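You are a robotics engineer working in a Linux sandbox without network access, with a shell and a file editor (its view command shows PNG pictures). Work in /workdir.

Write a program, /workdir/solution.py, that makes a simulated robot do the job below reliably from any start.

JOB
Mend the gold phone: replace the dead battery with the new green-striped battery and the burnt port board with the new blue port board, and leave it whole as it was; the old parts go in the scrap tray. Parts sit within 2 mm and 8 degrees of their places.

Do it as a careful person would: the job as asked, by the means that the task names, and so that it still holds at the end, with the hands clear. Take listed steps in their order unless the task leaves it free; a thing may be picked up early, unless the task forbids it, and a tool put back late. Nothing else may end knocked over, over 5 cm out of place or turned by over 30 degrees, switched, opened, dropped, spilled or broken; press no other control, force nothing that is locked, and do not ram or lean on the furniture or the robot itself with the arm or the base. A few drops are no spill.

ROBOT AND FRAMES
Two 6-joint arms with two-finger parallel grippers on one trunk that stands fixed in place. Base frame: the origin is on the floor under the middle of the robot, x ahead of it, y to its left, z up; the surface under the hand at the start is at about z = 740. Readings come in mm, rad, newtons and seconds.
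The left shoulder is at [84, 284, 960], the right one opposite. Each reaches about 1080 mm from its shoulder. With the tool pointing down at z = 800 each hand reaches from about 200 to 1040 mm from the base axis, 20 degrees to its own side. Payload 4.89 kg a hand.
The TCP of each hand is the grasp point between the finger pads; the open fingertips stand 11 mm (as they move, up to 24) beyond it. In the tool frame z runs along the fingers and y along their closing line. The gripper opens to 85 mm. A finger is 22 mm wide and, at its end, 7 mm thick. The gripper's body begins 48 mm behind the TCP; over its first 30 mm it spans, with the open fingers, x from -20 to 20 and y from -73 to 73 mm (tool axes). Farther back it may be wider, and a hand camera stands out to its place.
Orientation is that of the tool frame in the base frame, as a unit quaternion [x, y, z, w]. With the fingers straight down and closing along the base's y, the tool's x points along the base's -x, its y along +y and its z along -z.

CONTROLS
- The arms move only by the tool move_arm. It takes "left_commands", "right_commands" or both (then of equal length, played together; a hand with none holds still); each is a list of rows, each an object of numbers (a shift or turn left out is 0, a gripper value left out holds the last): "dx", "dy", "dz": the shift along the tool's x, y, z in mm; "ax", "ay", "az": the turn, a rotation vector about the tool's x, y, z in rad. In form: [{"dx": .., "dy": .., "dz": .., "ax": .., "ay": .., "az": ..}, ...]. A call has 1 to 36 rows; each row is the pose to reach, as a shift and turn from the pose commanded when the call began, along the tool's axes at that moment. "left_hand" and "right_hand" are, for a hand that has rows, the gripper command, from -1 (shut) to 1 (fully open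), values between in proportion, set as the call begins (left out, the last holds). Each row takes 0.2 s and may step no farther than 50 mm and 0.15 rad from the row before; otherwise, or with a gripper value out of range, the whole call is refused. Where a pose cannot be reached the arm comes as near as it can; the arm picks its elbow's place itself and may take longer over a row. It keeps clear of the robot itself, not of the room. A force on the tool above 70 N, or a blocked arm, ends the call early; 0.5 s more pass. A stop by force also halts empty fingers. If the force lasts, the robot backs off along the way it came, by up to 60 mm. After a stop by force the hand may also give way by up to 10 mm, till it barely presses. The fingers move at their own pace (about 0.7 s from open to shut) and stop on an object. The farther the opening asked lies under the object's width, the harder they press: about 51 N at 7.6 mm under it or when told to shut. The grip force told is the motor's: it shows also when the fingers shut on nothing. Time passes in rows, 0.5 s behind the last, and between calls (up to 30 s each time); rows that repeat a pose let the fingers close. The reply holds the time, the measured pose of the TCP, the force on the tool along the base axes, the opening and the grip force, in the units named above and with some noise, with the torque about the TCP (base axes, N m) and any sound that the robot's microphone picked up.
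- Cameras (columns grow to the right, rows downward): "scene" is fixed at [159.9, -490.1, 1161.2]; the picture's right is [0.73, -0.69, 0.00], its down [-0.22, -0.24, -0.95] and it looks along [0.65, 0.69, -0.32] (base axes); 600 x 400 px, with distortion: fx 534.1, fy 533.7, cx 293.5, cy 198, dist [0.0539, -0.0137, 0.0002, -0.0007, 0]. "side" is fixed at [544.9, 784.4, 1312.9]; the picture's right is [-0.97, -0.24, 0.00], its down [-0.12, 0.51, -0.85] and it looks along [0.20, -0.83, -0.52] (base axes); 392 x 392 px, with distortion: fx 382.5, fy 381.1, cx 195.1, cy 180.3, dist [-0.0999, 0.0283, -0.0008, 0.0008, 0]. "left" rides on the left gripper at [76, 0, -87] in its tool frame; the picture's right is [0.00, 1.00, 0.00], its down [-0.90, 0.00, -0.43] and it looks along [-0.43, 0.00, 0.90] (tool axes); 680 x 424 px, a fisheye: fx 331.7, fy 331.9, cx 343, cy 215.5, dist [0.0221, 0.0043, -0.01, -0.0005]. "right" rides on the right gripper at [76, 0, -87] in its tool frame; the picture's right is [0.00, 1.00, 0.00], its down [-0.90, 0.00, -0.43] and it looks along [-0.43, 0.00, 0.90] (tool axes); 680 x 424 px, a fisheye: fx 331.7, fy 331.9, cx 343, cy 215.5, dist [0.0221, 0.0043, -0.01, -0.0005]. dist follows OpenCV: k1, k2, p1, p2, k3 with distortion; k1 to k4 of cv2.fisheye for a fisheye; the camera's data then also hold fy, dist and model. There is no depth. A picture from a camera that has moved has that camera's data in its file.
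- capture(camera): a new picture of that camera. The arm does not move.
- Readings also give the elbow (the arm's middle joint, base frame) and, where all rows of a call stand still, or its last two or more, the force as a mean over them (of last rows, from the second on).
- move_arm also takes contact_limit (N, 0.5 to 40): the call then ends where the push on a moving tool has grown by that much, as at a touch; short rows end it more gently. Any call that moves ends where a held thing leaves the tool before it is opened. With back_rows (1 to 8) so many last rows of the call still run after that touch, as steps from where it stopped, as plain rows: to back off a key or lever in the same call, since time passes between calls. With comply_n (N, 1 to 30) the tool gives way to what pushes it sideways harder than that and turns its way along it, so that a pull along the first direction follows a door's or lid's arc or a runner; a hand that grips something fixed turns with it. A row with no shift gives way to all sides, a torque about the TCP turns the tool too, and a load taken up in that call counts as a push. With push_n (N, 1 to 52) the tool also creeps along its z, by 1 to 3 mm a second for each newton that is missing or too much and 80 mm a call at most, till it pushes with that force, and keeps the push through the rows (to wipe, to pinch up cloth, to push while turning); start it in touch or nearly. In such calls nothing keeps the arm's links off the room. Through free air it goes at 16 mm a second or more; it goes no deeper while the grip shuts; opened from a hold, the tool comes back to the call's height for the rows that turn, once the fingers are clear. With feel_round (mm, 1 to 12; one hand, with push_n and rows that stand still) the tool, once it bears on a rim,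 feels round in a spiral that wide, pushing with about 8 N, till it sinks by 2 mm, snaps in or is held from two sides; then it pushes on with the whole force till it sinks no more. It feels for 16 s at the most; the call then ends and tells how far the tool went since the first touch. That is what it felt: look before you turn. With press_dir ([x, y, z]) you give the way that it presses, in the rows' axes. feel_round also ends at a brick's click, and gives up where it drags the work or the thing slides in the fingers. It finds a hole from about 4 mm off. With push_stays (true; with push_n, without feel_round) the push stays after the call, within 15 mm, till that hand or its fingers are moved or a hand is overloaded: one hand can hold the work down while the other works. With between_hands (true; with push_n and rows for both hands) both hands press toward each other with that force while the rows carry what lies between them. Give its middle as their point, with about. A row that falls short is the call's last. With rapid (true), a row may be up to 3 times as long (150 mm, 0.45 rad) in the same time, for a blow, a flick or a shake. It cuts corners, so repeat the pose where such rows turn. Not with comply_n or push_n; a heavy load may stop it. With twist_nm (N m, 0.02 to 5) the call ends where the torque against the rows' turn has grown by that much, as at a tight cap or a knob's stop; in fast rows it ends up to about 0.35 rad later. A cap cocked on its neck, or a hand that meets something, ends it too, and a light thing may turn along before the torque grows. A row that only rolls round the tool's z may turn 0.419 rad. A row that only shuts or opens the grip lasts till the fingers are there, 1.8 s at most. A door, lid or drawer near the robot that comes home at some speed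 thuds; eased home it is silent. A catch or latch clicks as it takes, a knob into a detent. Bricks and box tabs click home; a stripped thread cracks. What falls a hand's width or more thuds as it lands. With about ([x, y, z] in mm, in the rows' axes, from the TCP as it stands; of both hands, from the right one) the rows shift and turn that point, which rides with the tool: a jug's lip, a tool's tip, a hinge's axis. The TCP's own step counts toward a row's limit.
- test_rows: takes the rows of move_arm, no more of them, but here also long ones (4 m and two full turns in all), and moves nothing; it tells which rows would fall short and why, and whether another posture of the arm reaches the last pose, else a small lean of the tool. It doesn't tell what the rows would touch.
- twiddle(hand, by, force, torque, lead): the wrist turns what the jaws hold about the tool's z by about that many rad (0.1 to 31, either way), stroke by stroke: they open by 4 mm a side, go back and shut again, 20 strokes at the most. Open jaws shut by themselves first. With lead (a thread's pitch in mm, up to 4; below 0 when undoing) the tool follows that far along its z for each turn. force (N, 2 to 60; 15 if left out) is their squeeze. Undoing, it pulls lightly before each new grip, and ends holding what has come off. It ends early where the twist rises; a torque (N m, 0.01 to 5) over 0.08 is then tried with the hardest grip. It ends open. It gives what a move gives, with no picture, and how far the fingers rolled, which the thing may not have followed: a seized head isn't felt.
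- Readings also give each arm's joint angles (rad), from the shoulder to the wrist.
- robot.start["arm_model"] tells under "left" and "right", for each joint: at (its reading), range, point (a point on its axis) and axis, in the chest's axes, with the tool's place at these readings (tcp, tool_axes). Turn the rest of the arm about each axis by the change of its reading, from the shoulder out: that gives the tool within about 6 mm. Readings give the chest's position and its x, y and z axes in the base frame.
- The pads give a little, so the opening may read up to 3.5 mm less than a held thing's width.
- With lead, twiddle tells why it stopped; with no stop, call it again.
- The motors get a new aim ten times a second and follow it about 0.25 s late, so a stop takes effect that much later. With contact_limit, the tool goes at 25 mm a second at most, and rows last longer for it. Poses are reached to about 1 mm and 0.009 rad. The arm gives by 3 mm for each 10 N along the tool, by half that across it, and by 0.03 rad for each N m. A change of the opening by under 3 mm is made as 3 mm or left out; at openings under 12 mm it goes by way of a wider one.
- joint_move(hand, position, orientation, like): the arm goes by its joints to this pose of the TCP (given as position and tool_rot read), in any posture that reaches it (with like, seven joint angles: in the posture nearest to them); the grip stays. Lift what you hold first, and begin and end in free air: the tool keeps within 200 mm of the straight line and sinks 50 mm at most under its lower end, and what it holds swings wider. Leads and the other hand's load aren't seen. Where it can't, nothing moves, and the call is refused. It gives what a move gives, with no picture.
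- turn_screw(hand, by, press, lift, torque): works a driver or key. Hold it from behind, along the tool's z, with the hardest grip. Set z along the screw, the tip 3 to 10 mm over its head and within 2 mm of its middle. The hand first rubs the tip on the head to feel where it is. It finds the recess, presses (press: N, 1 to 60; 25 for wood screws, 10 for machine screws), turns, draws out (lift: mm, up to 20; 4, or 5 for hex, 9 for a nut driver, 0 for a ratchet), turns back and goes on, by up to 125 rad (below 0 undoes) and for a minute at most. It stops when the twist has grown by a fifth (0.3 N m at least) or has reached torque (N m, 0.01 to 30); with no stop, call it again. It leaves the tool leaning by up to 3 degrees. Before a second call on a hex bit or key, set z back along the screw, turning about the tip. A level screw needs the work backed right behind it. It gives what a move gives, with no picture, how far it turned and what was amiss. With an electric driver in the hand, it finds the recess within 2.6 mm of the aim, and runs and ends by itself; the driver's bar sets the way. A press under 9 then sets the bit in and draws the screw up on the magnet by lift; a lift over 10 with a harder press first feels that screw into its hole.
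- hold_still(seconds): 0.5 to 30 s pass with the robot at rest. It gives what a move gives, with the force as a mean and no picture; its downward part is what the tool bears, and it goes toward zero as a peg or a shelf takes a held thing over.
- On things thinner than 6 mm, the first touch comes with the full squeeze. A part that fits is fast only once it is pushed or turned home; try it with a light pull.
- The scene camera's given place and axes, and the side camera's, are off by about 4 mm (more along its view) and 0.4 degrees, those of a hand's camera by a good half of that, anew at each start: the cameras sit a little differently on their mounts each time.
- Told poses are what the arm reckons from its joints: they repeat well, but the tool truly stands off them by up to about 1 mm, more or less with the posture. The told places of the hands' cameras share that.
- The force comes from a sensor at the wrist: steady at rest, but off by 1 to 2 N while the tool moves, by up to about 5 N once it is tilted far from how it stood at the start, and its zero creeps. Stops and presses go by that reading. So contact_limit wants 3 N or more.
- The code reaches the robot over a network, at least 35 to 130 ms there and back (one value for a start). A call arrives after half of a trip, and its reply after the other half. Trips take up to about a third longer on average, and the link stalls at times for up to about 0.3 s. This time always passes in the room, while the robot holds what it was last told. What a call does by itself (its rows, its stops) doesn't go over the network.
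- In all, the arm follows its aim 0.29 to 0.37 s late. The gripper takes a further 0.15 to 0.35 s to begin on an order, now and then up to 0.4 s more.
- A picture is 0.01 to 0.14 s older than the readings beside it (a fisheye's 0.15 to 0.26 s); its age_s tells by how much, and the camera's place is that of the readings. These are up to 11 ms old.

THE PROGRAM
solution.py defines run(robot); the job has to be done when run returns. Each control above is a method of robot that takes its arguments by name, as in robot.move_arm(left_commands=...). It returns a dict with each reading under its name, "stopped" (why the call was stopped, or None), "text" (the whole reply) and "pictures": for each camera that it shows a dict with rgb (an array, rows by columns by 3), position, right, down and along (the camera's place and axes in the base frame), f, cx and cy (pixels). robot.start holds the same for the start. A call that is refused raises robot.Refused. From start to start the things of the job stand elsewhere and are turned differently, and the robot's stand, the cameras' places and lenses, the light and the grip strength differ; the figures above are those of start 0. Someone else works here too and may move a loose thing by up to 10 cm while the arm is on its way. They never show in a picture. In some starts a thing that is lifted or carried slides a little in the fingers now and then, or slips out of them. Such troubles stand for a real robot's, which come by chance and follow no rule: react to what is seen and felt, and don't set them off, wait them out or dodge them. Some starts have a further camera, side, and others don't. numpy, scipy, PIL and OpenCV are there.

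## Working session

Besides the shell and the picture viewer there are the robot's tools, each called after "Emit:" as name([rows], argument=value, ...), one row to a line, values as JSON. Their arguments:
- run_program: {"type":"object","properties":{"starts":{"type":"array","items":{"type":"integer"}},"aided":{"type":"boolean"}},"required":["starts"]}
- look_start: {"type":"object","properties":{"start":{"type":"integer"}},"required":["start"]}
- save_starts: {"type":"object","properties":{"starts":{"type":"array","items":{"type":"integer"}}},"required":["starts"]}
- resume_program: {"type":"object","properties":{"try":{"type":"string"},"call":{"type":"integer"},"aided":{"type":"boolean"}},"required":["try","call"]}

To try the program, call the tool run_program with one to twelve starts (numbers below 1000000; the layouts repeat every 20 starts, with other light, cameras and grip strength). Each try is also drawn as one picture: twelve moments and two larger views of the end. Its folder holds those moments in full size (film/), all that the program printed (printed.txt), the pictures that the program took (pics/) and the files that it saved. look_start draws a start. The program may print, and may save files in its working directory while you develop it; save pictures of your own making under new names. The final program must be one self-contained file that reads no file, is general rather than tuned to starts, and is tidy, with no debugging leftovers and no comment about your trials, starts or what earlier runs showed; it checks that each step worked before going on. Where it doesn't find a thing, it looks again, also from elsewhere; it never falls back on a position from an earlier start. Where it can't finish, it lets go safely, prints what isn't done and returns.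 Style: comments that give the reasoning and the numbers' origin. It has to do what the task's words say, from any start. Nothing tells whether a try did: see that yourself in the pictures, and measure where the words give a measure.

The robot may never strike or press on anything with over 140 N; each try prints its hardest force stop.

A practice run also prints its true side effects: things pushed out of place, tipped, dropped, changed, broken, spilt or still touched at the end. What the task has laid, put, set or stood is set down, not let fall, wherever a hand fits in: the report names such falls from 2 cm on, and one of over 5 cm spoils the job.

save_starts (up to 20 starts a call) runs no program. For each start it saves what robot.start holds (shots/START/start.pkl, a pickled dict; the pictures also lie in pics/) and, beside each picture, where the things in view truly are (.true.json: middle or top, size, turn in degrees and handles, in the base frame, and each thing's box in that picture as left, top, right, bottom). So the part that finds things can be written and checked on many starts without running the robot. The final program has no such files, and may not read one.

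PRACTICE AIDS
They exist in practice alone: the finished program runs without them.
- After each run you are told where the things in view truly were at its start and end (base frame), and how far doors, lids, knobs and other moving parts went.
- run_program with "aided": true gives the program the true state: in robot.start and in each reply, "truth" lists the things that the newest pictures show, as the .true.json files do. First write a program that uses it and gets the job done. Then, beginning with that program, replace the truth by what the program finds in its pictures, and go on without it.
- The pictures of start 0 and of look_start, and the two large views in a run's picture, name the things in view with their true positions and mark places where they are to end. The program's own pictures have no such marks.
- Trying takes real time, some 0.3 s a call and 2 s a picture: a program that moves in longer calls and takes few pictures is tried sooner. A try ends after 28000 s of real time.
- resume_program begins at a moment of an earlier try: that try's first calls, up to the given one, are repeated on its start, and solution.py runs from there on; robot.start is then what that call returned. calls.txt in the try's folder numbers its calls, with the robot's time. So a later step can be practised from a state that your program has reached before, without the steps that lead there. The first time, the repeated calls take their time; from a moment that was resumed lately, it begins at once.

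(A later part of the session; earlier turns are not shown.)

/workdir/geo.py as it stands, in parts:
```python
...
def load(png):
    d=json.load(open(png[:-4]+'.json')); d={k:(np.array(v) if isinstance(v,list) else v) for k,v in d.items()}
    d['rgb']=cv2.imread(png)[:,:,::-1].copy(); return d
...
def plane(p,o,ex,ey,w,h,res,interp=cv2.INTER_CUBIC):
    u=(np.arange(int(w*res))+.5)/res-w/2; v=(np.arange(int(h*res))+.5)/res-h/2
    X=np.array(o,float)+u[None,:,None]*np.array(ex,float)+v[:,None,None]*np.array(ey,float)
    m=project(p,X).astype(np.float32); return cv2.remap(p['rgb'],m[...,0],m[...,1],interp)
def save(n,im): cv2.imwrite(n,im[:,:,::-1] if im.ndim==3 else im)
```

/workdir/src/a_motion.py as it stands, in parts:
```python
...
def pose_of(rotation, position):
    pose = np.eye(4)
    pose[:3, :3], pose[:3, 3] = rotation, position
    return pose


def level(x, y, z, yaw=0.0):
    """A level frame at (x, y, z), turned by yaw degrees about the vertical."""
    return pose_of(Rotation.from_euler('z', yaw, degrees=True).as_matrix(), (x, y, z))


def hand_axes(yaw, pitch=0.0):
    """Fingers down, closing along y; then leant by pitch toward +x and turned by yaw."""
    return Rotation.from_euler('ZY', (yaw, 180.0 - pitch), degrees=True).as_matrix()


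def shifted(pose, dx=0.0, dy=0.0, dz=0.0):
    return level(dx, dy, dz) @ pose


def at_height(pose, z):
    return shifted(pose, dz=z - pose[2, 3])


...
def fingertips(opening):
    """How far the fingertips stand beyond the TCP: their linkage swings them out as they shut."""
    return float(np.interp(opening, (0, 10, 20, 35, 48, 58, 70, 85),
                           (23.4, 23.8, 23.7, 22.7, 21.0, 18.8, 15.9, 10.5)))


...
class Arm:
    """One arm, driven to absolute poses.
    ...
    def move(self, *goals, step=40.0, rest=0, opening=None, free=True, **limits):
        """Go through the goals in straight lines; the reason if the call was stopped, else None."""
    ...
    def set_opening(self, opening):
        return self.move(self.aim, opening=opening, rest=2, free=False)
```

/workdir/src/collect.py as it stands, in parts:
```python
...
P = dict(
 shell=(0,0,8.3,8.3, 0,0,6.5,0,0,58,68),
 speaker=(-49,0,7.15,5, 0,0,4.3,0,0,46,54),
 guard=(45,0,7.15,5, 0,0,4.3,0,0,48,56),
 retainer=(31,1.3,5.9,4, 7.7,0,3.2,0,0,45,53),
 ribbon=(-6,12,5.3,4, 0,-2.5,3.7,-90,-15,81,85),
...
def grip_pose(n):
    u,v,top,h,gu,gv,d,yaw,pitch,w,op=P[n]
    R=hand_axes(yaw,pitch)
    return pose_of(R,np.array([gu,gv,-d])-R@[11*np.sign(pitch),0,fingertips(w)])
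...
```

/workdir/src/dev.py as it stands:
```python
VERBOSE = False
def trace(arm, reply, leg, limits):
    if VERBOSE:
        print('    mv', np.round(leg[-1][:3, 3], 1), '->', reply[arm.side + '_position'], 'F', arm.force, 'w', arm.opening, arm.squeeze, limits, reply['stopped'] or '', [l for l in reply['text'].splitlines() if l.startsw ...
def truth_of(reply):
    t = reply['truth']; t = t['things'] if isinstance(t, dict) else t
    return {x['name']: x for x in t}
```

Emit:
run_program(starts=[0,5,16,7], aided=true)

```text
start 0: the program ran to its end; ended at 274 s after 189 calls; force stops 0; side effects: none; picture: runs/022_start0/film.png
truly, at the start (base frame, mm): green-striped battery middle [670.0, 27.0, 755.0], turned -100.0 degrees; blue port board middle [650.0, -64.0, 755.0], turned -100.0 degrees; phone mid frame middle [739.0, 147.0, 765.0], turned -90.0 degrees; gold back shell middle [739.0, 147.0, 767.0], turned -90.0 degrees; scrap top [825.0, -62.0, 744.0], turned -112.0 degrees; rubber press pad middle [677.0, -382.0, 757.0], turned -90.0 degrees; ribbed rest middle [759.0, 347.0, 745.0], turned -90.0 degrees; new display middle [572.0, -382.0, 753.0], turned 180.0 degrees; display rest middle [622.0, -382.0, 746.0], turned -90.0 degrees; spares rest middle [658.0, -19.0, 746.0], turned -100.0 degrees; yellow sim card middle [681.0, 575.0, 753.0], turned -90.0 degrees; coin motor middle [754.0, 567.0, 755.0], turned -90.0 degrees; scrap tray middle [825.0, -62.0, 752.0], turned -112.0 degrees; white torch module middle [754.0, 619.0, 755.0], turned -90.0 degrees; steel board shield middle [831.0, 575.0, 755.0], turned -90.0 degrees; ringer speaker middle [681.0, 647.0, 755.0], turned -90.0 degrees
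truly, at the end (base frame, mm): green-striped battery middle [670.0, 27.0, 755.0], turned -100.0 degrees; blue port board middle [650.0, -64.0, 755.0], turned -100.0 degrees; steel buzzer motor middle [567.0, 312.0, 742.0], turned -89.0 degrees; phone mid frame middle [739.0, 147.0, 765.0], turned -90.0 degrees; orange ribbon bridge middle [500.0, 216.0, 742.0], turned -90.0 degrees; steel retainer middle [600.0, 357.0, 742.0], turned -90.0 degrees; black board guard middle [600.0, 288.0, 743.0], turned -90.0 degrees; loudspeaker unit middle [601.0, 208.0, 743.0], turned -90.0 degrees; gold back shell middle [550.0, 437.0, 744.0], turned -90.0 degrees; dead battery middle [502.0, 298.0, 742.0], turned -90.0 degrees; burnt port board middle [470.0, 362.0, 742.0], turned -90.0 degrees; scrap top [825.0, -62.0, 744.0], turned -112.0 degrees; ribbed rest middle [759.0, 347.0, 745.0], turned -90.0 degrees; spares rest middle [658.0, -19.0, 746.0], turned -100.0 degrees; scrap tray middle [825.0, -62.0, 752.0], turned -112.0 degrees; leaflet middle [1032.0, 147.0, 873.0], turned -90.0 degrees
rd guard', [600.0, 288.0, 743.0], -90.0, 0, [740.0, 745.0])]
PIC after guard 0  [780.9 146.3 795.1]
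PIC retainer hover  [777.6 147.8 797. ]
PIC retainer gripped  [777.2 148.2 787.5]
retainer grip [-0.5 -0.1  0.3] 44.9 after pull [-0.8 -0.1 13.6] 44.9 49.9 ['heard: pop']
PIC retainer lifted  [777.  148.2 806.8]
PIC retainer above mat  [606.8 356.9 764.6]
   down [-0.7 -0.6  0.8] height 4.8
PIC retainer parked hover  [607.1 356.7 773. ]
PIC retainer parked top  [641.7 357.2 771.3]
    [('steel retainer', [600.0, 357.0, 742.0], -90.0, 0, [740.0, 745.0])]
PIC after retainer 0  [781.9 147.4 795.4]
PIC ribbon hover  [733.2 164.1 788.9]
PIC ribbon gripped  [732.5 164.4 779.1]
ribbon grip [-0.5  0.4  0. ] 80.8 after pull [ 0.2 -0.1 14.1] 80.8 50.1 ['heard: pop']
PIC ribbon lifted  [733.1 164.1 799.2]
PIC ribbon above mat  [500.2 221.1 756.7]
   down [ 0.2 -1.   0.2] height 4.2
PIC ribbon parked hover  [500.1 221.  765.2]
PIC ribbon parked top  [541.3 217.3 771.7]
    [('orange ribbon bridge', [500.0, 216.0, 742.0], -90.0, 0, [740.0, 744.0])]
PIC after ribbon 0  [780.5 146.9 795.5]
PIC battery hover  [734.7 147.4 794.8]
PIC battery gripped  [734.9 146.9 784.7]
battery grip [-0.1 -0.1 -0.2] 48.0 after pull [-0.4 -0.1 13.6] 48.0 50.1 []
PIC battery lifted  [734.9 147.  805.2]
PIC battery above mat  [500.6 297.4 765.4]
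   down [-0.4  0.1  0.7] height 5.2
PIC battery parked hover  [500.5 297.3 772. ]
PIC battery parked top  [541.5 296.5 771.5]
    [('dead battery', [502.0, 298.0, 742.0], -90.0, 0, [740.0, 745.0])]
PIC after battery 0  [781.4 147.  795.4]
PIC motor hover  [690.5 129.9 799.3]
PIC motor gripped  [690.9 130.8 789.1]
motor grip [ 0.2  0.3 -0.1] 13.9 after pull [ 0.1  0.3 13.6] 13.9 50.7 []
PIC motor lifted  [690.8 130.7 809. ]
PIC motor above mat  [519.6 358.1 766.4]
   down [-0.3 -0.5  0.2] height 4.2
PIC motor parked hover  [520.  357.9 775.1]
PIC motor parked top  [561.9 362.  771. ]
    [('steel buzzer motor', [520.0, 362.0, 742.0], -89.0, 0, [740.0, 744.0])]
PIC after motor 0  [780.1 146.  794.7]
PIC board hover  [684.6 148.9 799.4]
PIC board gripped  [684.2 148.3 789.8]
board grip [-0.4 -0.4  0.2] 8.8 after pull [-0.4 -0.4 13.4] 8.8 51.1 []
PIC board lifted  [684.7 148.9 809.7]
PIC board above mat  [464.6 363.4 768.6]
   down [ 0.2 -0.5  0.4] height 5.3
PIC board parked hover  [464.9 363.1 777.1]
PIC board parked top  [511.4 362.  772.2]
    [('burnt port board', [470.0, 362.0, 742.0], -90.0, 0, [740.0, 745.0])]
PIC after board 0  [781.1 146.6 795.7]

start 5: the program ran to its end; ended at 286 s after 189 calls; force stops 0; side effects: none; picture: runs/022_start5/film.png
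truly, at the start (base frame, mm): green-striped battery middle [648.0, 76.0, 755.0], turned -94.0 degrees; blue port board middle [637.0, -17.0, 755.0], turned -94.0 degrees; phone mid frame middle [739.0, 247.0, 765.0], turned -90.0 degrees; gold back shell middle [739.0, 247.0, 767.0], turned -90.0 degrees; scrap top [782.0, 19.0, 744.0], turned -92.0 degrees; spares rest middle [640.0, 28.0, 746.0], turned -94.0 degrees; yellow sim card middle [681.0, 675.0, 753.0], turned -90.0 degrees; ribbed rest middle [759.0, 447.0, 745.0], turned -90.0 degrees; new display middle [572.0, -282.0, 753.0], turned 180.0 degrees; display rest middle [622.0, -282.0, 746.0], turned -90.0 degrees; coin motor middle [754.0, 667.0, 755.0], turned -90.0 degrees; rubber press pad middle [677.0, -282.0, 757.0], turned -90.0 degrees; ringer speaker middle [681.0, 747.0, 755.0], turned -90.0 degrees; scrap tray middle [782.0, 19.0, 752.0], turned -92.0 degrees; white torch module middle [754.0, 719.0, 755.0], turned -90.0 degrees; steel board shield middle [831.0, 675.0, 755.0], turned -90.0 degrees
truly, at the end (base frame, mm): green-striped battery middle [648.0, 76.0, 755.0], turned -94.0 degrees; blue port board middle [637.0, -17.0, 755.0], turned -94.0 degrees; steel buzzer motor middle [465.0, 449.0, 744.0], turned -95.0 degrees; phone mid frame middle [739.0, 247.0, 765.0], turned -90.0 degrees; orange ribbon bridge middle [500.0, 317.0, 742.0], turned -90.0 degrees; steel retainer middle [599.0, 456.0, 742.0], turned -90.0 degrees; black board guard middle [600.0, 387.0, 743.0], turned -90.0 degrees; loudspeaker unit middle [600.0, 307.0, 743.0], turned -90.0 degrees; gold back shell middle [551.0, 537.0, 744.0], turned -90.0 degrees; dead battery middle [503.0, 397.0, 742.0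], turned -90.0 degrees; burnt port board middle [470.0, 462.0, 742.0], turned -90.0 degrees; scrap top [782.0, 19.0, 744.0], turned -92.0 degrees; ribbed rest middle [759.0, 447.0, 745.0], turned -90.0 degrees; scrap tray middle [782.0, 19.0, 752.0], turned -92.0 degrees; leaflet middle [1029.0, 249.0, 873.0], turned -91.0 degrees; spares rest middle [640.0, 28.0, 746.0], turned -94.0 degrees
[('black board guard', [600.0, 387.0, 743.0], -90.0, 0, [740.0, 745.0])]
PIC after guard 0  [780.1 246.8 795.1]
PIC retainer hover  [777.8 248.4 797. ]
PIC retainer gripped  [778.  248.5 789.2]
retainer grip [0.3 0.2 2. ] 44.9 after pull [ 0.3  0.2 14.2] 44.9 46.7 ['heard: pop']
PIC retainer lifted  [777.9 248.7 807.3]
PIC retainer above mat  [606.8 455.7 764.6]
   down [-0.8 -1.3  2.3] height 6.3
PIC retainer parked hover  [606.8 455.8 774.1]
PIC retainer parked top  [642.  457.2 771.2]
    [('steel retainer', [599.0, 456.0, 742.0], -90.0, 0, [740.0, 745.0])]
PIC after retainer 0  [780.8 246.9 795.4]
PIC ribbon hover  [733.5 264.5 788.7]
PIC ribbon gripped  [733.  263.6 781.5]
ribbon grip [ 0.  -0.4  2.4] 80.9 after pull [ 0.1 -0.1 14.3] 80.9 47.5 ['heard: pop']
PIC ribbon lifted  [733.1 264.  798.8]
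PIC ribbon above mat  [499.4 322.3 758.1]
   down [ 0.4 -0.2  2. ] height 6.0
PIC ribbon parked hover  [500.3 321.9 766.8]
PIC ribbon parked top  [541.1 316.8 771.1]
    [('orange ribbon bridge', [500.0, 317.0, 742.0], -90.0, 0, [740.0, 744.0])]
PIC after ribbon 0  [779.9 247.1 795.5]
PIC battery hover  [735.  247.  795.2]
PIC battery gripped  [734.9 247.2 786.1]
battery grip [-0.1  0.2  1.2] 47.9 after pull [-0.1  0.1 14.2] 47.9 48.1 []
PIC battery lifted  [735.  247.1 805.1]
PIC battery above mat  [501.2 397.  764.4]
   down [-0.3 -0.3  1.4] height 5.9
PIC battery parked hover  [500.7 396.8 773.2]
PIC battery parked top  [541.8 396.9 771.4]
    [('dead battery', [503.0, 397.0, 742.0], -90.0, 0, [740.0, 745.0])]
PIC after battery 0  [780.9 247.7 796. ]
PIC motor hover  [691.3 231.1 799.7]
PIC motor gripped  [690.9 230.4 793.3]
motor grip [ 0.2 -0.1  4.1] 0.0 after pull [0.1 0.  8. ] 0.0 35.8 []
PIC motor lifted  [690.5 230.6 809. ]
PIC motor above mat  [519.4 458.  768.1]
   down [-0.7 -0.3  0. ] height 4.0
PIC motor parked hover  [519.2 458.  774.5]
PIC motor parked top  [561.6 462.3 770.9]
    []
PIC after motor 0  [781.7 247.8 794.1]
PIC board hover  [685.  249.6 799.8]
PIC board gripped  [684.7 249.  791.8]
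board grip [0.1 0.3 2.2] 8.9 after pull [-0.2  0.4 15.5] 8.9 47.4 []
PIC board lifted  [684.9 248.3 809.7]
PIC board above mat  [465.2 464.  768.5]
   down [0.6 0.2 2. ] height 6.9
PIC board parked hover  [465.1 464.  778.4]
PIC board parked top  [511.6 461.9 771.7]
    [('steel buzzer motor', [465.0, 449.0, 744.0], -95.0, 8, [741.0, 747.0]), ('burnt port board', [470.0, 462.0, 742.0], -90.0, 0, [740.0, 745.0])]
PIC after board 0  [781.  247.3 794.1]

start 16: the program ran to its end; ended at 267 s after 189 calls; force stops 0; side effects: none; picture: runs/022_start16/film.png
truly, at the start (base frame, mm): green-striped battery middle [584.0, 0.0, 755.0], turned -72.0 degrees; blue port board middle [609.0, -89.0, 755.0], turned -72.0 degrees; phone mid frame middle [739.0, 147.0, 765.0], turned -90.0 degrees; gold back shell middle [739.0, 147.0, 767.0], turned -90.0 degrees; scrap top [811.0, -56.0, 744.0], turned -100.0 degrees; spares rest middle [595.0, -46.0, 746.0], turned -72.0 degrees; ribbed rest middle [759.0, 347.0, 745.0], turned -90.0 degrees; yellow sim card middle [681.0, 575.0, 753.0], turned -90.0 degrees; new display middle [572.0, -382.0, 753.0], turned 180.0 degrees; scrap tray middle [811.0, -56.0, 752.0], turned -100.0 degrees; display rest middle [622.0, -382.0, 746.0], turned -90.0 degrees; rubber press pad middle [677.0, -382.0, 757.0], turned -90.0 degrees; ringer speaker middle [681.0, 647.0, 755.0], turned -90.0 degrees; white torch module middle [754.0, 619.0, 755.0], turned -90.0 degrees; steel board shield middle [831.0, 575.0, 755.0], turned -90.0 degrees
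truly, at the end (base frame, mm): green-striped battery middle [584.0, 0.0, 755.0], turned -72.0 degrees; blue port board middle [609.0, -89.0, 755.0], turned -72.0 degrees; steel buzzer motor middle [520.0, 363.0, 742.0], turned -90.0 degrees; phone mid frame middle [739.0, 147.0, 765.0], turned -90.0 degrees; orange ribbon bridge middle [500.0, 215.0, 742.0], turned -90.0 degrees; steel retainer middle [600.0, 357.0, 742.0], turned -90.0 degrees; black board guard middle [600.0, 286.0, 743.0], turned -90.0 degrees; loudspeaker unit middle [600.0, 207.0, 743.0], turned -90.0 degrees; gold back shell middle [550.0, 437.0, 744.0], turned -90.0 degrees; dead battery middle [502.0, 296.0, 742.0], turned -90.0 degrees; burnt port board middle [470.0, 363.0, 742.0], turned -90.0 degrees; scrap top [811.0, -56.0, 744.0], turned -100.0 degrees; ribbed rest middle [759.0, 347.0, 745.0], turned -90.0 degrees; scrap tray middle [811.0, -56.0, 752.0], turned -100.0 degrees; leaflet middle [1016.0, 152.0, 873.0], turned -92.0 degrees; spares rest middle [595.0, -46.0, 746.0], turned -72.0 degrees
black board guard', [600.0, 286.0, 743.0], -90.0, 0, [740.0, 745.0])]
PIC after guard 0  [780.6 146.7 795.2]
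PIC retainer hover  [777.2 148.8 797.1]
PIC retainer gripped  [777.6 148.1 788.8]
retainer grip [-0.1 -0.2  1.6] 44.8 after pull [-0.2  0.1 14.3] 44.8 54.4 ['heard: pop']
PIC retainer lifted  [777.7 148.4 807.3]
PIC retainer above mat  [607.5 356.7 766.4]
   down [-0.2 -0.4  1.1] height 5.1
PIC retainer parked hover  [607.5 356.6 773.5]
PIC retainer parked top  [641.9 357.7 771.1]
    [('steel retainer', [600.0, 357.0, 742.0], -90.0, 0, [740.0, 745.0])]
PIC after retainer 0  [781.1 147.6 794.5]
PIC ribbon hover  [733.3 163.9 789.3]
PIC ribbon gripped  [732.9 164.5 781.2]
ribbon grip [-0.1  0.5  2.1] 80.8 after pull [-0.3  0.2 14.1] 80.8 56.9 ['heard: pop']
PIC ribbon lifted  [732.9 164.2 798.9]
PIC ribbon above mat  [499.4 221.2 757.4]
   down [-0.3 -0.5  1.5] height 5.5
PIC ribbon parked hover  [499.6 221.2 766.2]
PIC ribbon parked top  [541.3 216.6 771.4]
    [('orange ribbon bridge', [500.0, 215.0, 742.0], -90.0, 0, [740.0, 744.0])]
PIC after ribbon 0  [780.3 145.7 794.7]
PIC battery hover  [734.6 146.7 795. ]
PIC battery gripped  [735.  146.8 785.6]
battery grip [ 0.  -0.2  0.7] 47.9 after pull [ 0.2 -0.4 14. ] 47.9 56.1 []
PIC battery lifted  [735.  146.4 804.8]
PIC battery above mat  [500.5 296.6 764.3]
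   down [-0.4 -0.7  0.2] height 4.7
PIC battery parked hover  [500.6 296.4 772.1]
PIC battery parked top  [541.7 296.9 771.9]
    [('dead battery', [502.0, 296.0, 742.0], -90.0, 0, [740.0, 745.0])]
PIC after battery 0  [780.7 146.4 795.6]
PIC motor hover  [690.8 130.1 799.2]
PIC motor gripped  [690.7 130.5 791. ]
motor grip [0.  0.  1.8] 14.0 after pull [-0.5 -0.1 15.4] 14.0 56.5 []
PIC motor lifted  [690.6 130.5 808.7]
PIC motor above mat  [520.5 358.9 767.7]
   down [0.6 0.3 1.1] height 5.1
PIC motor parked hover  [520.5 358.7 776.6]
PIC motor parked top  [561.5 361.7 770.8]
    [('steel buzzer motor', [520.0, 363.0, 742.0], -90.0, 0, [740.0, 744.0])]
PIC after motor 0  [780.6 146.7 796.3]
PIC board hover  [684.3 148.7 800.1]
PIC board gripped  [684.5 148.5 791.2]
board grip [-0.1 -0.2  1.6] 8.8 after pull [-0.1 -0.  15.1] 8.8 56.5 []
PIC board lifted  [684.6 148.6 809.4]
PIC board above mat  [465.5 364.6 769.5]
   down [0.8 0.9 1.6] height 6.5
PIC board parked hover  [465.3 364.4 777.7]
PIC board parked top  [512.1 362.5 772.3]
    [('burnt port board', [470.0, 363.0, 742.0], -90.0, 0, [740.0, 745.0])]
PIC after board 0  [781.1 147.2 795.9]

start 7: the program ran to its end; ended at 262 s after 189 calls; force stops 0; side effects: none; picture: runs/022_start7/film.png
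truly, at the start (base frame, mm): green-striped battery middle [664.0, 11.0, 755.0], turned -112.0 degrees; blue port board middle [625.0, -74.0, 755.0], turned -112.0 degrees; phone mid frame middle [739.0, 147.0, 765.0], turned -90.0 degrees; gold back shell middle [739.0, 147.0, 767.0], turned -90.0 degrees; scrap top [822.0, -73.0, 744.0], turned -105.0 degrees; spares rest middle [642.0, -32.0, 746.0], turned -112.0 degrees; scrap tray middle [822.0, -73.0, 752.0], turned -105.0 degrees; rubber press pad middle [677.0, -382.0, 757.0], turned -90.0 degrees; display rest middle [622.0, -382.0, 746.0], turned -90.0 degrees; new display middle [572.0, -382.0, 753.0], turned 180.0 degrees; ribbed rest middle [759.0, 347.0, 745.0], turned -90.0 degrees; yellow sim card middle [681.0, 575.0, 753.0], turned -90.0 degrees; drip tray middle [807.0, -427.0, 749.0], turned -90.0 degrees; coin motor middle [754.0, 567.0, 755.0], turned -90.0 degrees; ringer speaker middle [681.0, 647.0, 755.0], turned -90.0 degrees; steel board shield middle [831.0, 575.0, 755.0], turned -90.0 degrees
truly, at the end (base frame, mm): green-striped battery middle [664.0, 11.0, 755.0], turned -112.0 degrees; blue port board middle [625.0, -74.0, 755.0], turned -112.0 degrees; steel buzzer motor middle [518.0, 361.0, 742.0], turned -90.0 degrees; phone mid frame middle [739.0, 147.0, 765.0], turned -90.0 degrees; orange ribbon bridge middle [500.0, 217.0, 742.0], turned -90.0 degrees; steel retainer middle [600.0, 357.0, 742.0], turned -90.0 degrees; black board guard middle [599.0, 288.0, 743.0], turned -90.0 degrees; loudspeaker unit middle [600.0, 208.0, 743.0], turned -90.0 degrees; gold back shell middle [549.0, 437.0, 744.0], turned -90.0 degrees; dead battery middle [502.0, 296.0, 742.0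], turned -90.0 degrees; burnt port board middle [469.0, 361.0, 742.0], turned -90.0 degrees; scrap top [822.0, -73.0, 744.0], turned -105.0 degrees; ribbed rest middle [759.0, 347.0, 745.0], turned -90.0 degrees; leaflet middle [1011.0, 155.0, 873.0], turned -91.0 degrees; spares rest middle [642.0, -32.0, 746.0], turned -112.0 degrees; scrap tray middle [822.0, -73.0, 752.0], turned -105.0 degrees
ck board guard', [599.0, 288.0, 743.0], -90.0, 0, [740.0, 745.0])]
PIC after guard 0  [780.4 146.2 794.8]
PIC retainer hover  [777.4 148.1 796.9]
PIC retainer gripped  [777.6 148.  787.6]
retainer grip [-0.1 -0.3  0.4] 44.7 after pull [-0.1 -0.5 13.6] 44.7 50.5 ['heard: pop']
PIC retainer lifted  [777.8 149.  807.5]
PIC retainer above mat  [608.4 357.  765.7]
   down [0.7 0.3 0.6] height 4.6
PIC retainer parked hover  [608.1 357.1 772.9]
PIC retainer parked top  [641.2 357.  771.2]
    [('steel retainer', [600.0, 357.0, 742.0], -90.0, 0, [740.0, 745.0])]
PIC after retainer 0  [780.6 146.4 795.3]
PIC ribbon hover  [733.  163.7 789.1]
PIC ribbon gripped  [733.  163.7 779.9]
ribbon grip [ 0.  -0.3  0.8] 80.9 after pull [ 0.1 -0.1 14.4] 80.9 50.9 ['heard: pop']
PIC ribbon lifted  [733.1 163.8 799.1]
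PIC ribbon above mat  [499.8 222.  757.5]
   down [ 0.1 -0.1  0.7] height 4.7
PIC ribbon parked hover  [500.  222.  765.4]
PIC ribbon parked top  [541.5 217.  771.6]
    [('orange ribbon bridge', [500.0, 217.0, 742.0], -90.0, 0, [740.0, 744.0])]
PIC after ribbon 0  [780.2 145.9 794.9]
PIC battery hover  [734.9 146.4 795.1]
PIC battery gripped  [735.4 146.7 785.5]
battery grip [ 0.4 -0.3  0.6] 48.1 after pull [-0.2  0.1 14.4] 48.1 51.4 []
PIC battery lifted  [735.  146.9 805. ]
PIC battery above mat  [499.6 296.4 764.8]
   down [-0.3 -1.   0.8] height 5.3
PIC battery parked hover  [500.5 295.9 772.1]
PIC battery parked top  [541.3 297.5 771.7]
    [('dead battery', [502.0, 296.0, 742.0], -90.0, 0, [740.0, 745.0])]
PIC after battery 0  [781.1 147.8 796.5]
PIC motor hover  [691.1 131.  799.1]
PIC motor gripped  [690.8 131.  789.9]
motor grip [0.1 0.5 0.7] 14.0 after pull [-0.5  0.4 13.8] 14.0 52.0 []
PIC motor lifted  [690.1 131.  808.8]
PIC motor above mat  [519.3 358.1 768.4]
   down [-0.3 -0.4  0.8] height 4.8
PIC motor parked hover  [519.3 358.2 775.9]
PIC motor parked top  [561.5 362.7 771.1]
    [('steel buzzer motor', [518.0, 361.0, 742.0], -90.0, 0, [740.0, 744.0])]
PIC after motor 0  [781.  146.9 795.4]
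PIC board hover  [684.3 148.5 799.5]
PIC board gripped  [685.1 148.5 790. ]
board grip [ 0.5 -0.2  0.4] 8.8 after pull [ 0.2 -0.1 13.9] 8.8 51.5 []
PIC board lifted  [685.2 149.6 809.8]
PIC board above mat  [464.4 364.5 769.3]
   down [-0.1 -0.6  1. ] height 5.9
PIC board parked hover  [464.6 363.3 777.4]
PIC board parked top  [511.8 362.8 771.9]
    [('burnt port board', [469.0, 361.0, 742.0], -90.0, 0, [740.0, 745.0])]
PIC after board 0  [780.5 146.6 794.9]
```

```bash
cd /workdir && for s in 0 5 16 7; do grep -v '^PIC' runs/022_start$s/printed.txt | cut -c1-170; echo; done; ls runs/022_start0/pics | grep png | tr '\n' ' '; grep PIC runs/022_start0/printed.txt | cut -c1-40 | tr '\n' ';'
```

```text
shell grip [ 0.3 -0.3  0.2] 58.0 after pull [-0.3  0.  14.5] 58.0 50.7 ['heard: pop']
   down [0.2 0.3 0.5] height 8.8
    [('gold back shell', [550.0, 437.0, 744.0], -90.0, 0, [740.0, 748.0])]
speaker grip [-0.3 -0.3  0.2] 46.0 after pull [ 0.  -0.3 14.3] 46.0 49.8 ['heard: pop']
   down [0.3 0.3 0.8] height 5.8
    [('loudspeaker unit', [601.0, 208.0, 743.0], -90.0, 0, [740.0, 745.0])]
guard grip [-0.1 -0.1  0. ] 48.0 after pull [ 0.3  0.2 14. ] 48.0 49.3 ['heard: pop']
   down [-0.2  0.6  0.8] height 5.8
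    [('black board guard', [600.0, 288.0, 743.0], -90.0, 0, [740.0, 745.0])]
retainer grip [-0.5 -0.1  0.3] 44.9 after pull [-0.8 -0.1 13.6] 44.9 49.9 ['heard: pop']
   down [-0.7 -0.6  0.8] height 4.8
    [('steel retainer', [600.0, 357.0, 742.0], -90.0, 0, [740.0, 745.0])]
ribbon grip [-0.5  0.4  0. ] 80.8 after pull [ 0.2 -0.1 14.1] 80.8 50.1 ['heard: pop']
   down [ 0.2 -1.   0.2] height 4.2
    [('orange ribbon bridge', [500.0, 216.0, 742.0], -90.0, 0, [740.0, 744.0])]
battery grip [-0.1 -0.1 -0.2] 48.0 after pull [-0.4 -0.1 13.6] 48.0 50.1 []
   down [-0.4  0.1  0.7] height 5.2
    [('dead battery', [502.0, 298.0, 742.0], -90.0, 0, [740.0, 745.0])]
motor grip [ 0.2  0.3 -0.1] 13.9 after pull [ 0.1  0.3 13.6] 13.9 50.7 []
   down [-0.3 -0.5  0.2] height 4.2
    [('steel buzzer motor', [520.0, 362.0, 742.0], -89.0, 0, [740.0, 744.0])]
board grip [-0.4 -0.4  0.2] 8.8 after pull [-0.4 -0.4 13.4] 8.8 51.1 []
   down [ 0.2 -0.5  0.4] height 5.3
    [('burnt port board', [470.0, 362.0, 742.0], -90.0, 0, [740.0, 745.0])]

shell grip [-0.4  0.1 -0.1] 58.1 after pull [-0.1  0.  13.8] 58.1 46.9 ['heard: pop']
   down [ 0.  -0.1  0.2] height 8.5
    [('gold back shell', [551.0, 537.0, 744.0], -90.0, 0, [740.0, 748.0])]
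speaker grip [-0.2 -0.2  0.4] 45.9 after pull [-0.2 -0.1 14. ] 45.9 47.4 ['heard: pop']
   down [0.3 0.6 1. ] height 6.0
    [('loudspeaker unit', [600.0, 307.0, 743.0], -90.0, 0, [740.0, 745.0])]
guard grip [0.3 0.4 0. ] 47.9 after pull [ 0.1 -0.1 14.2] 47.9 45.7 ['heard: pop']
   down [0.3 0.6 1. ] height 6.0
    [('black board guard', [600.0, 387.0, 743.0], -90.0, 0, [740.0, 745.0])]
retainer grip [0.3 0.2 2. ] 44.9 after pull [ 0.3  0.2 14.2] 44.9 46.7 ['heard: pop']
   down [-0.8 -1.3  2.3] height 6.3
    [('steel retainer', [599.0, 456.0, 742.0], -90.0, 0, [740.0, 745.0])]
ribbon grip [ 0.  -0.4  2.4] 80.9 after pull [ 0.1 -0.1 14.3] 80.9 47.5 ['heard: pop']
   down [ 0.4 -0.2  2. ] height 6.0
    [('orange ribbon bridge', [500.0, 317.0, 742.0], -90.0, 0, [740.0, 744.0])]
battery grip [-0.1  0.2  1.2] 47.9 after pull [-0.1  0.1 14.2] 47.9 48.1 []
   down [-0.3 -0.3  1.4] height 5.9
    [('dead battery', [503.0, 397.0, 742.0], -90.0, 0, [740.0, 745.0])]
motor grip [ 0.2 -0.1  4.1] 0.0 after pull [0.1 0.  8. ] 0.0 35.8 []
   down [-0.7 -0.3  0. ] height 4.0
    []
board grip [0.1 0.3 2.2] 8.9 after pull [-0.2  0.4 15.5] 8.9 47.4 []
   down [0.6 0.2 2. ] height 6.9
    [('steel buzzer motor', [465.0, 449.0, 744.0], -95.0, 8, [741.0, 747.0]), ('burnt port board', [470.0, 462.0, 742.0], -90.0, 0, [740.0, 745.0])]

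shell grip [-0.3 -0.2  0.6] 58.1 after pull [-0.3  0.1 14.2] 58.1 56.2 ['heard: pop']
   down [-0.1 -0.4  0.1] height 8.4
    [('gold back shell', [550.0, 437.0, 744.0], -90.0, 0, [740.0, 748.0])]
speaker grip [ 0.  -0.2  0.4] 45.8 after pull [-0.1 -0.1 13.7] 45.8 56.0 ['heard: pop']
   down [-0.2  0.   0.9] height 5.9
    [('loudspeaker unit', [600.0, 207.0, 743.0], -90.0, 0, [740.0, 745.0])]
guard grip [ 0.3 -0.2 -0.2] 47.9 after pull [ 0.2  0.  13.6] 47.9 55.5 ['heard: pop']
   down [ 0.3 -0.6  0.6] height 5.6
    [('black board guard', [600.0, 286.0, 743.0], -90.0, 0, [740.0, 745.0])]
retainer grip [-0.1 -0.2  1.6] 44.8 after pull [-0.2  0.1 14.3] 44.8 54.4 ['heard: pop']
   down [-0.2 -0.4  1.1] height 5.1
    [('steel retainer', [600.0, 357.0, 742.0], -90.0, 0, [740.0, 745.0])]
ribbon grip [-0.1  0.5  2.1] 80.8 after pull [-0.3  0.2 14.1] 80.8 56.9 ['heard: pop']
   down [-0.3 -0.5  1.5] height 5.5
    [('orange ribbon bridge', [500.0, 215.0, 742.0], -90.0, 0, [740.0, 744.0])]
battery grip [ 0.  -0.2  0.7] 47.9 after pull [ 0.2 -0.4 14. ] 47.9 56.1 []
   down [-0.4 -0.7  0.2] height 4.7
    [('dead battery', [502.0, 296.0, 742.0], -90.0, 0, [740.0, 745.0])]
motor grip [0.  0.  1.8] 14.0 after pull [-0.5 -0.1 15.4] 14.0 56.5 []
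   down [0.6 0.3 1.1] height 5.1
    [('steel buzzer motor', [520.0, 363.0, 742.0], -90.0, 0, [740.0, 744.0])]
board grip [-0.1 -0.2  1.6] 8.8 after pull [-0.1 -0.  15.1] 8.8 56.5 []
   down [0.8 0.9 1.6] height 6.5
    [('burnt port board', [470.0, 363.0, 742.0], -90.0, 0, [740.0, 745.0])]

shell grip [ 0.1 -0.3  0.4] 58.0 after pull [ 0.1 -0.3  0.4] 58.0 51.3 []
   down [-0.2  0.   0.4] height 8.7
    [('gold back shell', [549.0, 437.0, 744.0], -90.0, 0, [740.0, 748.0])]
speaker grip [ 0.  -0.4  0.2] 46.0 after pull [ 0.2 -0.6 13.7] 46.0 51.9 ['heard: pop']
   down [-0.2  0.4  0.7] height 5.7
    [('loudspeaker unit', [600.0, 208.0, 743.0], -90.0, 0, [740.0, 745.0])]
guard grip [ 0.  -0.5 -0.2] 48.1 after pull [ 0.1 -0.3 14.2] 48.1 51.2 ['heard: pop']
   down [-0.3  0.5  0.4] height 5.4
    [('black board guard', [599.0, 288.0, 743.0], -90.0, 0, [740.0, 745.0])]
retainer grip [-0.1 -0.3  0.4] 44.7 after pull [-0.1 -0.5 13.6] 44.7 50.5 ['heard: pop']
   down [0.7 0.3 0.6] height 4.6
    [('steel retainer', [600.0, 357.0, 742.0], -90.0, 0, [740.0, 745.0])]
ribbon grip [ 0.  -0.3  0.8] 80.9 after pull [ 0.1 -0.1 14.4] 80.9 50.9 ['heard: pop']
   down [ 0.1 -0.1  0.7] height 4.7
    [('orange ribbon bridge', [500.0, 217.0, 742.0], -90.0, 0, [740.0, 744.0])]
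battery grip [ 0.4 -0.3  0.6] 48.1 after pull [-0.2  0.1 14.4] 48.1 51.4 []
   down [-0.3 -1.   0.8] height 5.3
    [('dead battery', [502.0, 296.0, 742.0], -90.0, 0, [740.0, 745.0])]
motor grip [0.1 0.5 0.7] 14.0 after pull [-0.5  0.4 13.8] 14.0 52.0 []
   down [-0.3 -0.4  0.8] height 4.8
    [('steel buzzer motor', [518.0, 361.0, 742.0], -90.0, 0, [740.0, 744.0])]
board grip [ 0.5 -0.2  0.4] 8.8 after pull [ 0.2 -0.1 13.9] 8.8 51.5 []
   down [-0.1 -0.6  1. ] height 5.9
    [('burnt port board', [469.0, 361.0, 742.0], -90.0, 0, [740.0, 745.0])]

000_left.png 000_right.png 000_scene.png 000_side.png 006_left.png 008_left.png 011_left.png 013_left.png 016_left.png 018_left.png 021_left.png 023_left.png 026_left.png 028_left.png 031_left.png 033_left.png 036_left.png 040_left.png 044_left.png 047_left.png 052_left.png 054_left.png 057_left.png 059_left.png 062_left.png 064_left.png 067_left.png 069_left.png 072_left.png 076_left.png 080_left.png 083_left.png 087_left.png 090_left.png 092_left.png 095_left.png 099_left.png 103_left.png 105_left.png 110_left.png 112_left.png 115_left.png 117_left.png 121_left.png 125_left.png 127_left.png 132_left.png 134_left.png 137_left.png 139_left.png 144_left.png 147_left.png 149_left.png 154_left.png 156_left.png 159_left.png 161_left.png 165_left.png 169_left.png 171_left.png 175_left.png 178_left.png 180_left.png 182_left.png 187_left.png 190_left.png 192_left.png 197_left.png 199_left.png 201_left.png 204_left.png 208_left.png 211_left.png 213_left.png 218_left.png 220_left.png 222_left.png PIC overview  [ 721.2  149.7 1021.8];PIC green-striped battery  [710.7  19.8 ;PIC green-striped battery 90  [662.6 -14;PIC blue port board  [690.9 -70.9 785.6];PIC blue port board 90  [ 642.8 -105.2  ;PIC tray  [730.  -93.5 813.4];PIC closed 0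  [781.5 146.5 794.9];PIC closed 90  [739.  188.8 795. ];PIC closed 0v  [815.4 147.3 806.2];PIC closed -90  [738.9 105.7 794.9];PIC closed -90v  [739.7 121.  806.7];PIC closed 0b  [764.3 146.8 805.7];PIC shell hover  [739.  146.7 793.2];PIC shell gripped  [739.3 146.7 783.9];PIC shell lifted  [738.7 147.2 803.8];PIC shell above mat  [550.3 437.4 763. ];PIC shell parked hover  [550.4 437.1 771;PIC shell parked top  [591.9 437.6 775.2;PIC after shell 0  [781.2 147.2 795.6];PIC after shell 90  [739.3 189.1 795.5];PIC after shell 0v  [815.  147.3 805.4];PIC after shell -90  [739.2 105.1 795.4];PIC after shell -90v  [739.2 121.2 806.2;PIC after shell 0b  [764.9 147.3 805.9];PIC speaker hover  [690.  147.4 797.1];PIC speaker gripped  [689.7 146.7 787.4];PIC speaker lifted  [689.9 146.7 807.4];PIC speaker above mat  [600.2 206.9 765.;PIC speaker parked hover  [600.5 207.4 7;PIC speaker parked top  [641.5 206.5 772;PIC after speaker 0  [780.6 146.7 795.9];PIC guard hover  [783.8 146.9 797.2];PIC guard gripped  [783.9 146.9 787. ];PIC guard lifted  [784.2 147.2 807.2];PIC guard above mat  [599.8 287.4 764.9];PIC guard parked hover  [600.1 287.5 772;PIC guard parked top  [642.1 286.5 771.9;PIC after guard 0  [780.9 146.3 795.1];PIC retainer hover  [777.6 147.8 797. ];PIC retainer gripped  [777.2 148.2 787.5;PIC retainer lifted  [777.  148.2 806.8];PIC retainer above mat  [606.8 356.9 764;PIC retainer parked hover  [607.1 356.7 ;PIC retainer parked top  [641.7 357.2 77;PIC after retainer 0  [781.9 147.4 795.4;PIC ribbon hover  [733.2 164.1 788.9];PIC ribbon gripped  [732.5 164.4 779.1];PIC ribbon lifted  [733.1 164.1 799.2];PIC ribbon above mat  [500.2 221.1 756.7;PIC ribbon parked hover  [500.1 221.  76;PIC ribbon parked top  [541.3 217.3 771.;PIC after ribbon 0  [780.5 146.9 795.5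];PIC battery hover  [734.7 147.4 794.8];PIC battery gripped  [734.9 146.9 784.7];PIC battery lifted  [734.9 147.  805.2];PIC battery above mat  [500.6 297.4 765.;PIC battery parked hover  [500.5 297.3 7;PIC battery parked top  [541.5 296.5 771;PIC after battery 0  [781.4 147.  795.4];PIC motor hover  [690.5 129.9 799.3];PIC motor gripped  [690.9 130.8 789.1];PIC motor lifted  [690.8 130.7 809. ];PIC motor above mat  [519.6 358.1 766.4];PIC motor parked hover  [520.  357.9 775;PIC motor parked top  [561.9 362.  771. ;PIC after motor 0  [780.1 146.  794.7];PIC board hover  [684.6 148.9 799.4];PIC board gripped  [684.2 148.3 789.8];PIC board lifted  [684.7 148.9 809.7];PIC board above mat  [464.6 363.4 768.6];PIC board parked hover  [464.9 363.1 777;PIC board parked top  [511.4 362.  772.2;PIC after board 0  [781.1 146.6 795.7];
```

```bash
cd /workdir && cat > idx.py <<'EOF'
import glob,re
def index(run):
    tags=[re.sub(r'\s+\[.*','',l[4:]).strip() for l in open(f'runs/{run}/printed.txt') if l.startswith('PIC')]
    fs=[f for f in sorted(glob.glob(f'runs/{run}/pics/*_left.png')) if '000_' not in f]
    assert len(tags)==len(fs),(len(tags),len(fs))
    return dict(zip(tags,fs))
EOF
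python - <<'EOF'
import sys;sys.path.insert(0,'/workdir')
from idx import *;from geo import *
ims=[]
for s in (0,5,16,7):
    I=index(f'022_start{s}');y=247 if s==5 else 147
    ims.append(np.hstack([plane(load(I[t]),[739,y,z],[0,-1,0],[-1,0,0],80,150,2.8) for t,z in (('closed 0',771.4),('after shell 0',769),('after guard 0',768),('after battery 0',764.5))]))
save('tmp/m.png',np.vstack([np.hstack(ims[:2]),np.hstack(ims[2:])]))
EOF
grep -n 'move_arm\|capture' runs/022_start5/calls.txt | sed -n 85,100p
```

```text
87:87 137.2 s move_arm
88:88 139.0 s move_arm
89:89 140.4 s move_arm
90:90 140.6 s capture
91:91 142.8 s move_arm
92:92 143.0 s capture
93:93 145.6 s move_arm
94:94 145.8 s capture
95:95 148.0 s move_arm
96:96 148.2 s capture
97:97 149.2 s move_arm
98:98 151.5 s move_arm
99:99 154.2 s move_arm
100:100 154.3 s capture
101:101 156.6 s move_arm
102:102 158.0 s move_arm
```

View /workdir/tmp/m.png

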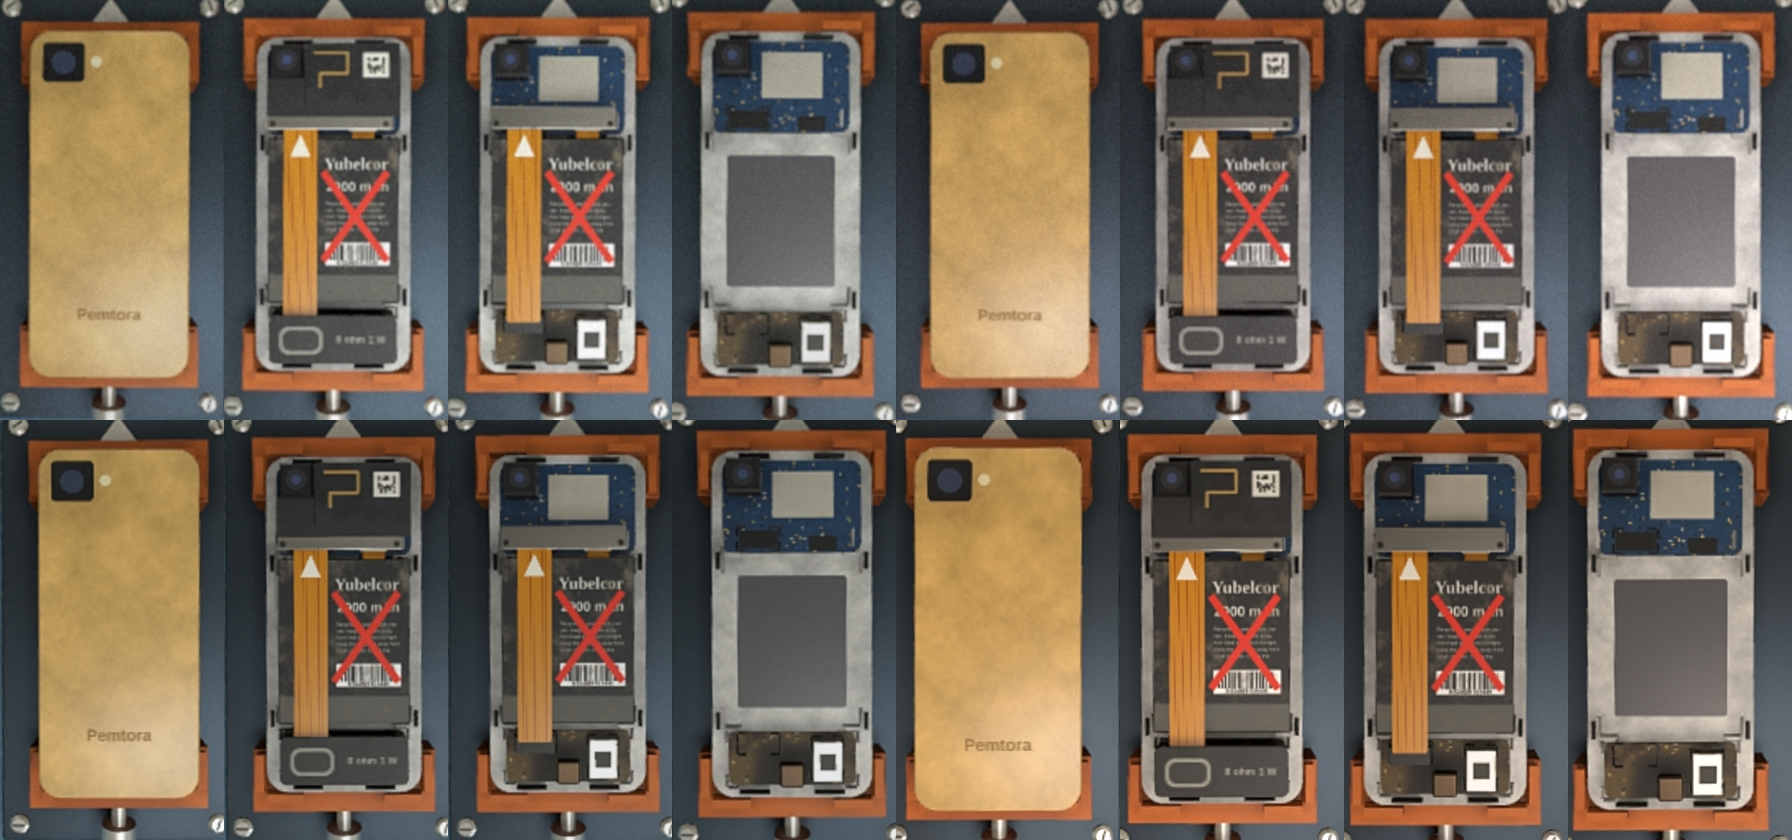

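```bash
cd /workdir && sed -n '1,/^def run/p' src/collect.py | head -n -1 > src/cbase.py && cat > src/exp.py <<'EOF'
def probe(L,name,x,y,w,yaw=0,z0=773,lim=5):
    R=hand_axes(yaw);g=pose_of(R,(x,y,z0+fingertips(w)))
    L.move(at_height(L.aim,805),at_height(g,805),g,opening=w,rest=2)
    s=L.move(shifted(g,dz=-14),step=.5,contact_limit=lim)
    print('probe',name,np.round(L.pose[:2,3],1),'tip',round(L.z-fingertips(w),2),L.opening,L.force,bool(s))
def run(robot):
    global VERBOSE
    L=Arm(robot,'left')
    g=pose_of(hand_axes(0),(739,247,830));L.move(at_height(L.aim,830),g,rest=1)
    for lim in (3,4):
        o=[]
        for k in range(8):
            L.move(shifted(g,dz=7));L.move(g);s=L.move(shifted(g,dz=-8),step=.5,contact_limit=lim);o.append((bool(s),round(L.z-830,1)))
        print(lim,o)
    probe(L,'battery top',735,235,0);probe(L,'shield',785,242,0);probe(L,'retainer',770,240,0,-90);probe(L,'motor',687,233,0);probe(L,'port',680,247,0)
    probe(L,'deck',735,247,54);probe(L,'retainer grip',777.7,248.3,53)
    VERBOSE=True
    ph=level(739,247,763.1)
    n='retainer'
    u,v,tp,h,gu,gv,d,yaw,pitch,w,op=P[n]
    seat=ph@level(u,v,tp);g=seat@grip_pose(n)
    for k in range(3):
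        L.move(at_height(L.aim,815),at_height(g,815),shifted(g,dz=10),opening=op,rest=2)
        L.move(shifted(g,dz=3))
        L.move(g,step=.5,contact_limit=3)
    L.set_opening(0)
EOF
cat src/a_motion.py src/dev.py src/cbase.py src/exp.py > solution.py
```

```text
(no output)
```

Emit:
resume_program(try="022_start5", call=94, aided=true)

```text
start 5: the program ran to its end; ended at 310 s after 74 calls; force stops 0; side effects: pm frame is still touched; pm bracket is still touched; picture: runs/023_start5/film.png
truly, at the start (base frame, mm): green-striped battery middle [648.0, 76.0, 755.0], turned -94.0 degrees; blue port board middle [637.0, -17.0, 755.0], turned -94.0 degrees; phone mid frame middle [739.0, 247.0, 765.0], turned -90.0 degrees; gold back shell middle [739.0, 247.0, 767.0], turned -90.0 degrees; scrap top [782.0, 19.0, 744.0], turned -92.0 degrees; spares rest middle [640.0, 28.0, 746.0], turned -94.0 degrees; yellow sim card middle [681.0, 675.0, 753.0], turned -90.0 degrees; ribbed rest middle [759.0, 447.0, 745.0], turned -90.0 degrees; new display middle [572.0, -282.0, 753.0], turned 180.0 degrees; display rest middle [622.0, -282.0, 746.0], turned -90.0 degrees; coin motor middle [754.0, 667.0, 755.0], turned -90.0 degrees; rubber press pad middle [677.0, -282.0, 757.0], turned -90.0 degrees; ringer speaker middle [681.0, 747.0, 755.0], turned -90.0 degrees; scrap tray middle [782.0, 19.0, 752.0], turned -92.0 degrees; white torch module middle [754.0, 719.0, 755.0], turned -90.0 degrees; steel board shield middle [831.0, 675.0, 755.0], turned -90.0 degrees
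truly, at the end (base frame, mm): green-striped battery middle [648.0, 76.0, 755.0], turned -94.0 degrees; blue port board middle [637.0, -17.0, 755.0], turned -94.0 degrees; steel buzzer motor middle [690.0, 234.0, 767.0], turned -90.0 degrees; phone mid frame middle [739.0, 247.0, 765.0], turned -90.0 degrees; orange ribbon bridge middle [733.0, 259.0, 767.0], turned -90.0 degrees; steel retainer middle [770.0, 248.0, 767.0], turned -90.0 degrees; black board guard middle [600.0, 387.0, 743.0], turned -90.0 degrees; loudspeaker unit middle [600.0, 307.0, 743.0], turned -90.0 degrees; gold back shell middle [551.0, 537.0, 744.0], turned -90.0 degrees; dead battery middle [737.0, 247.0, 765.0], turned -90.0 degrees; burnt port board middle [690.0, 247.0, 766.0], turned -90.0 degrees; scrap top [782.0, 19.0, 744.0], turned -92.0 degrees; ribbed rest middle [759.0, 447.0, 745.0], turned -90.0 degrees; scrap tray middle [782.0, 19.0, 752.0], turned -92.0 degrees; leaflet middle [1029.0, 249.0, 873.0], turned -91.0 degrees; spares rest middle [640.0, 28.0, 746.0], turned -94.0 degrees
3 [(False, np.float64(-7.7)), (False, np.float64(-8.2)), (False, np.float64(-7.6)), (False, np.float64(-7.8)), (False, np.float64(-8.2)), (False, np.float64(-8.2)), (False, np.float64(-8.7)), (False, np.float64(-8.3))]
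4 [(False, np.float64(-8.4)), (False, np.float64(-7.7)), (False, np.float64(-8.0)), (False, np.float64(-7.6)), (False, np.float64(-7.6)), (False, np.float64(-7.7)), (False, np.float64(-7.7)), (False, np.float64(-7.5))]
probe battery top [735.  235.3] tip 769.6 0.0 [-0.6  0.2  1.3] True
probe shield [784.7 241.4] tip 771.3 0.0 [-0.9 -0.4  1.2] True
probe retainer [769.7 240.1] tip 771.3 0.0 [0.  0.1 1.2] True
probe motor [686.5 233.1] tip 770.1 0.0 [-0.9 -0.4  2. ] True
probe port [680.2 246.8] tip 769.9 0.0 [ 0.1 -0.2  1.1] True
probe deck [735.3 246.9] tip 764.62 54.8 [-0.4 -0.2  1.6] True
probe retainer grip [777.5 249.1] tip 764.9 53.5 [-0.8  0.   2. ] True
    mv [777.7 248.3 797.2] -> [777.7, 248.0, 796.7] F [-0.2 -0.1  0.3] w 53.5 0.0 {'left_hand': 0.24705882352941178}  []
    mv [777.7 248.3 790.2] -> [778.0, 247.9, 790.3] F [-0.1 -0.2  0.4] w 53.5 0.1 {}  []
    mv [777.7 248.3 787.2] -> [777.9, 248.1, 787.5] F [-0.6 -0.4  0.7] w 53.5 0.0 {'contact_limit': 3}  []
    mv [777.7 248.3 797.2] -> [777.5, 248.3, 796.8] F [-0.5  0.1  0.4] w 53.5 0.0 {'left_hand': 0.24705882352941178}  []
    mv [777.7 248.3 790.2] -> [777.7, 248.1, 790.0] F [-0.1  0.2  0.8] w 53.5 0.0 {}  []
    mv [777.7 248.3 787.2] -> [777.7, 248.1, 787.1] F [-0.5 -0.2  0.7] w 53.5 0.1 {'contact_limit': 3}  []
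    mv [777.7 248.3 797.2] -> [777.5, 248.2, 797.1] F [-0.2  0.4  0.7] w 53.5 0.1 {'left_hand': 0.24705882352941178}  []
    mv [777.7 248.3 790.2] -> [777.7, 248.3, 790.4] F [-0.5  0.   0.6] w 53.5 0.1 {}  []
    mv [777.7 248.3 787.2] -> [777.8, 248.1, 787.4] F [-0.5  0.1  0.4] w 53.5 0.0 {'contact_limit': 3}  []
    mv [777.7 248.2 787.3] -> [778.1, 248.4, 789.2] F [-0.5  0.2  4.7] w 44.9 46.5 {'left_hand': -1.0}  ['heard: pop']
```

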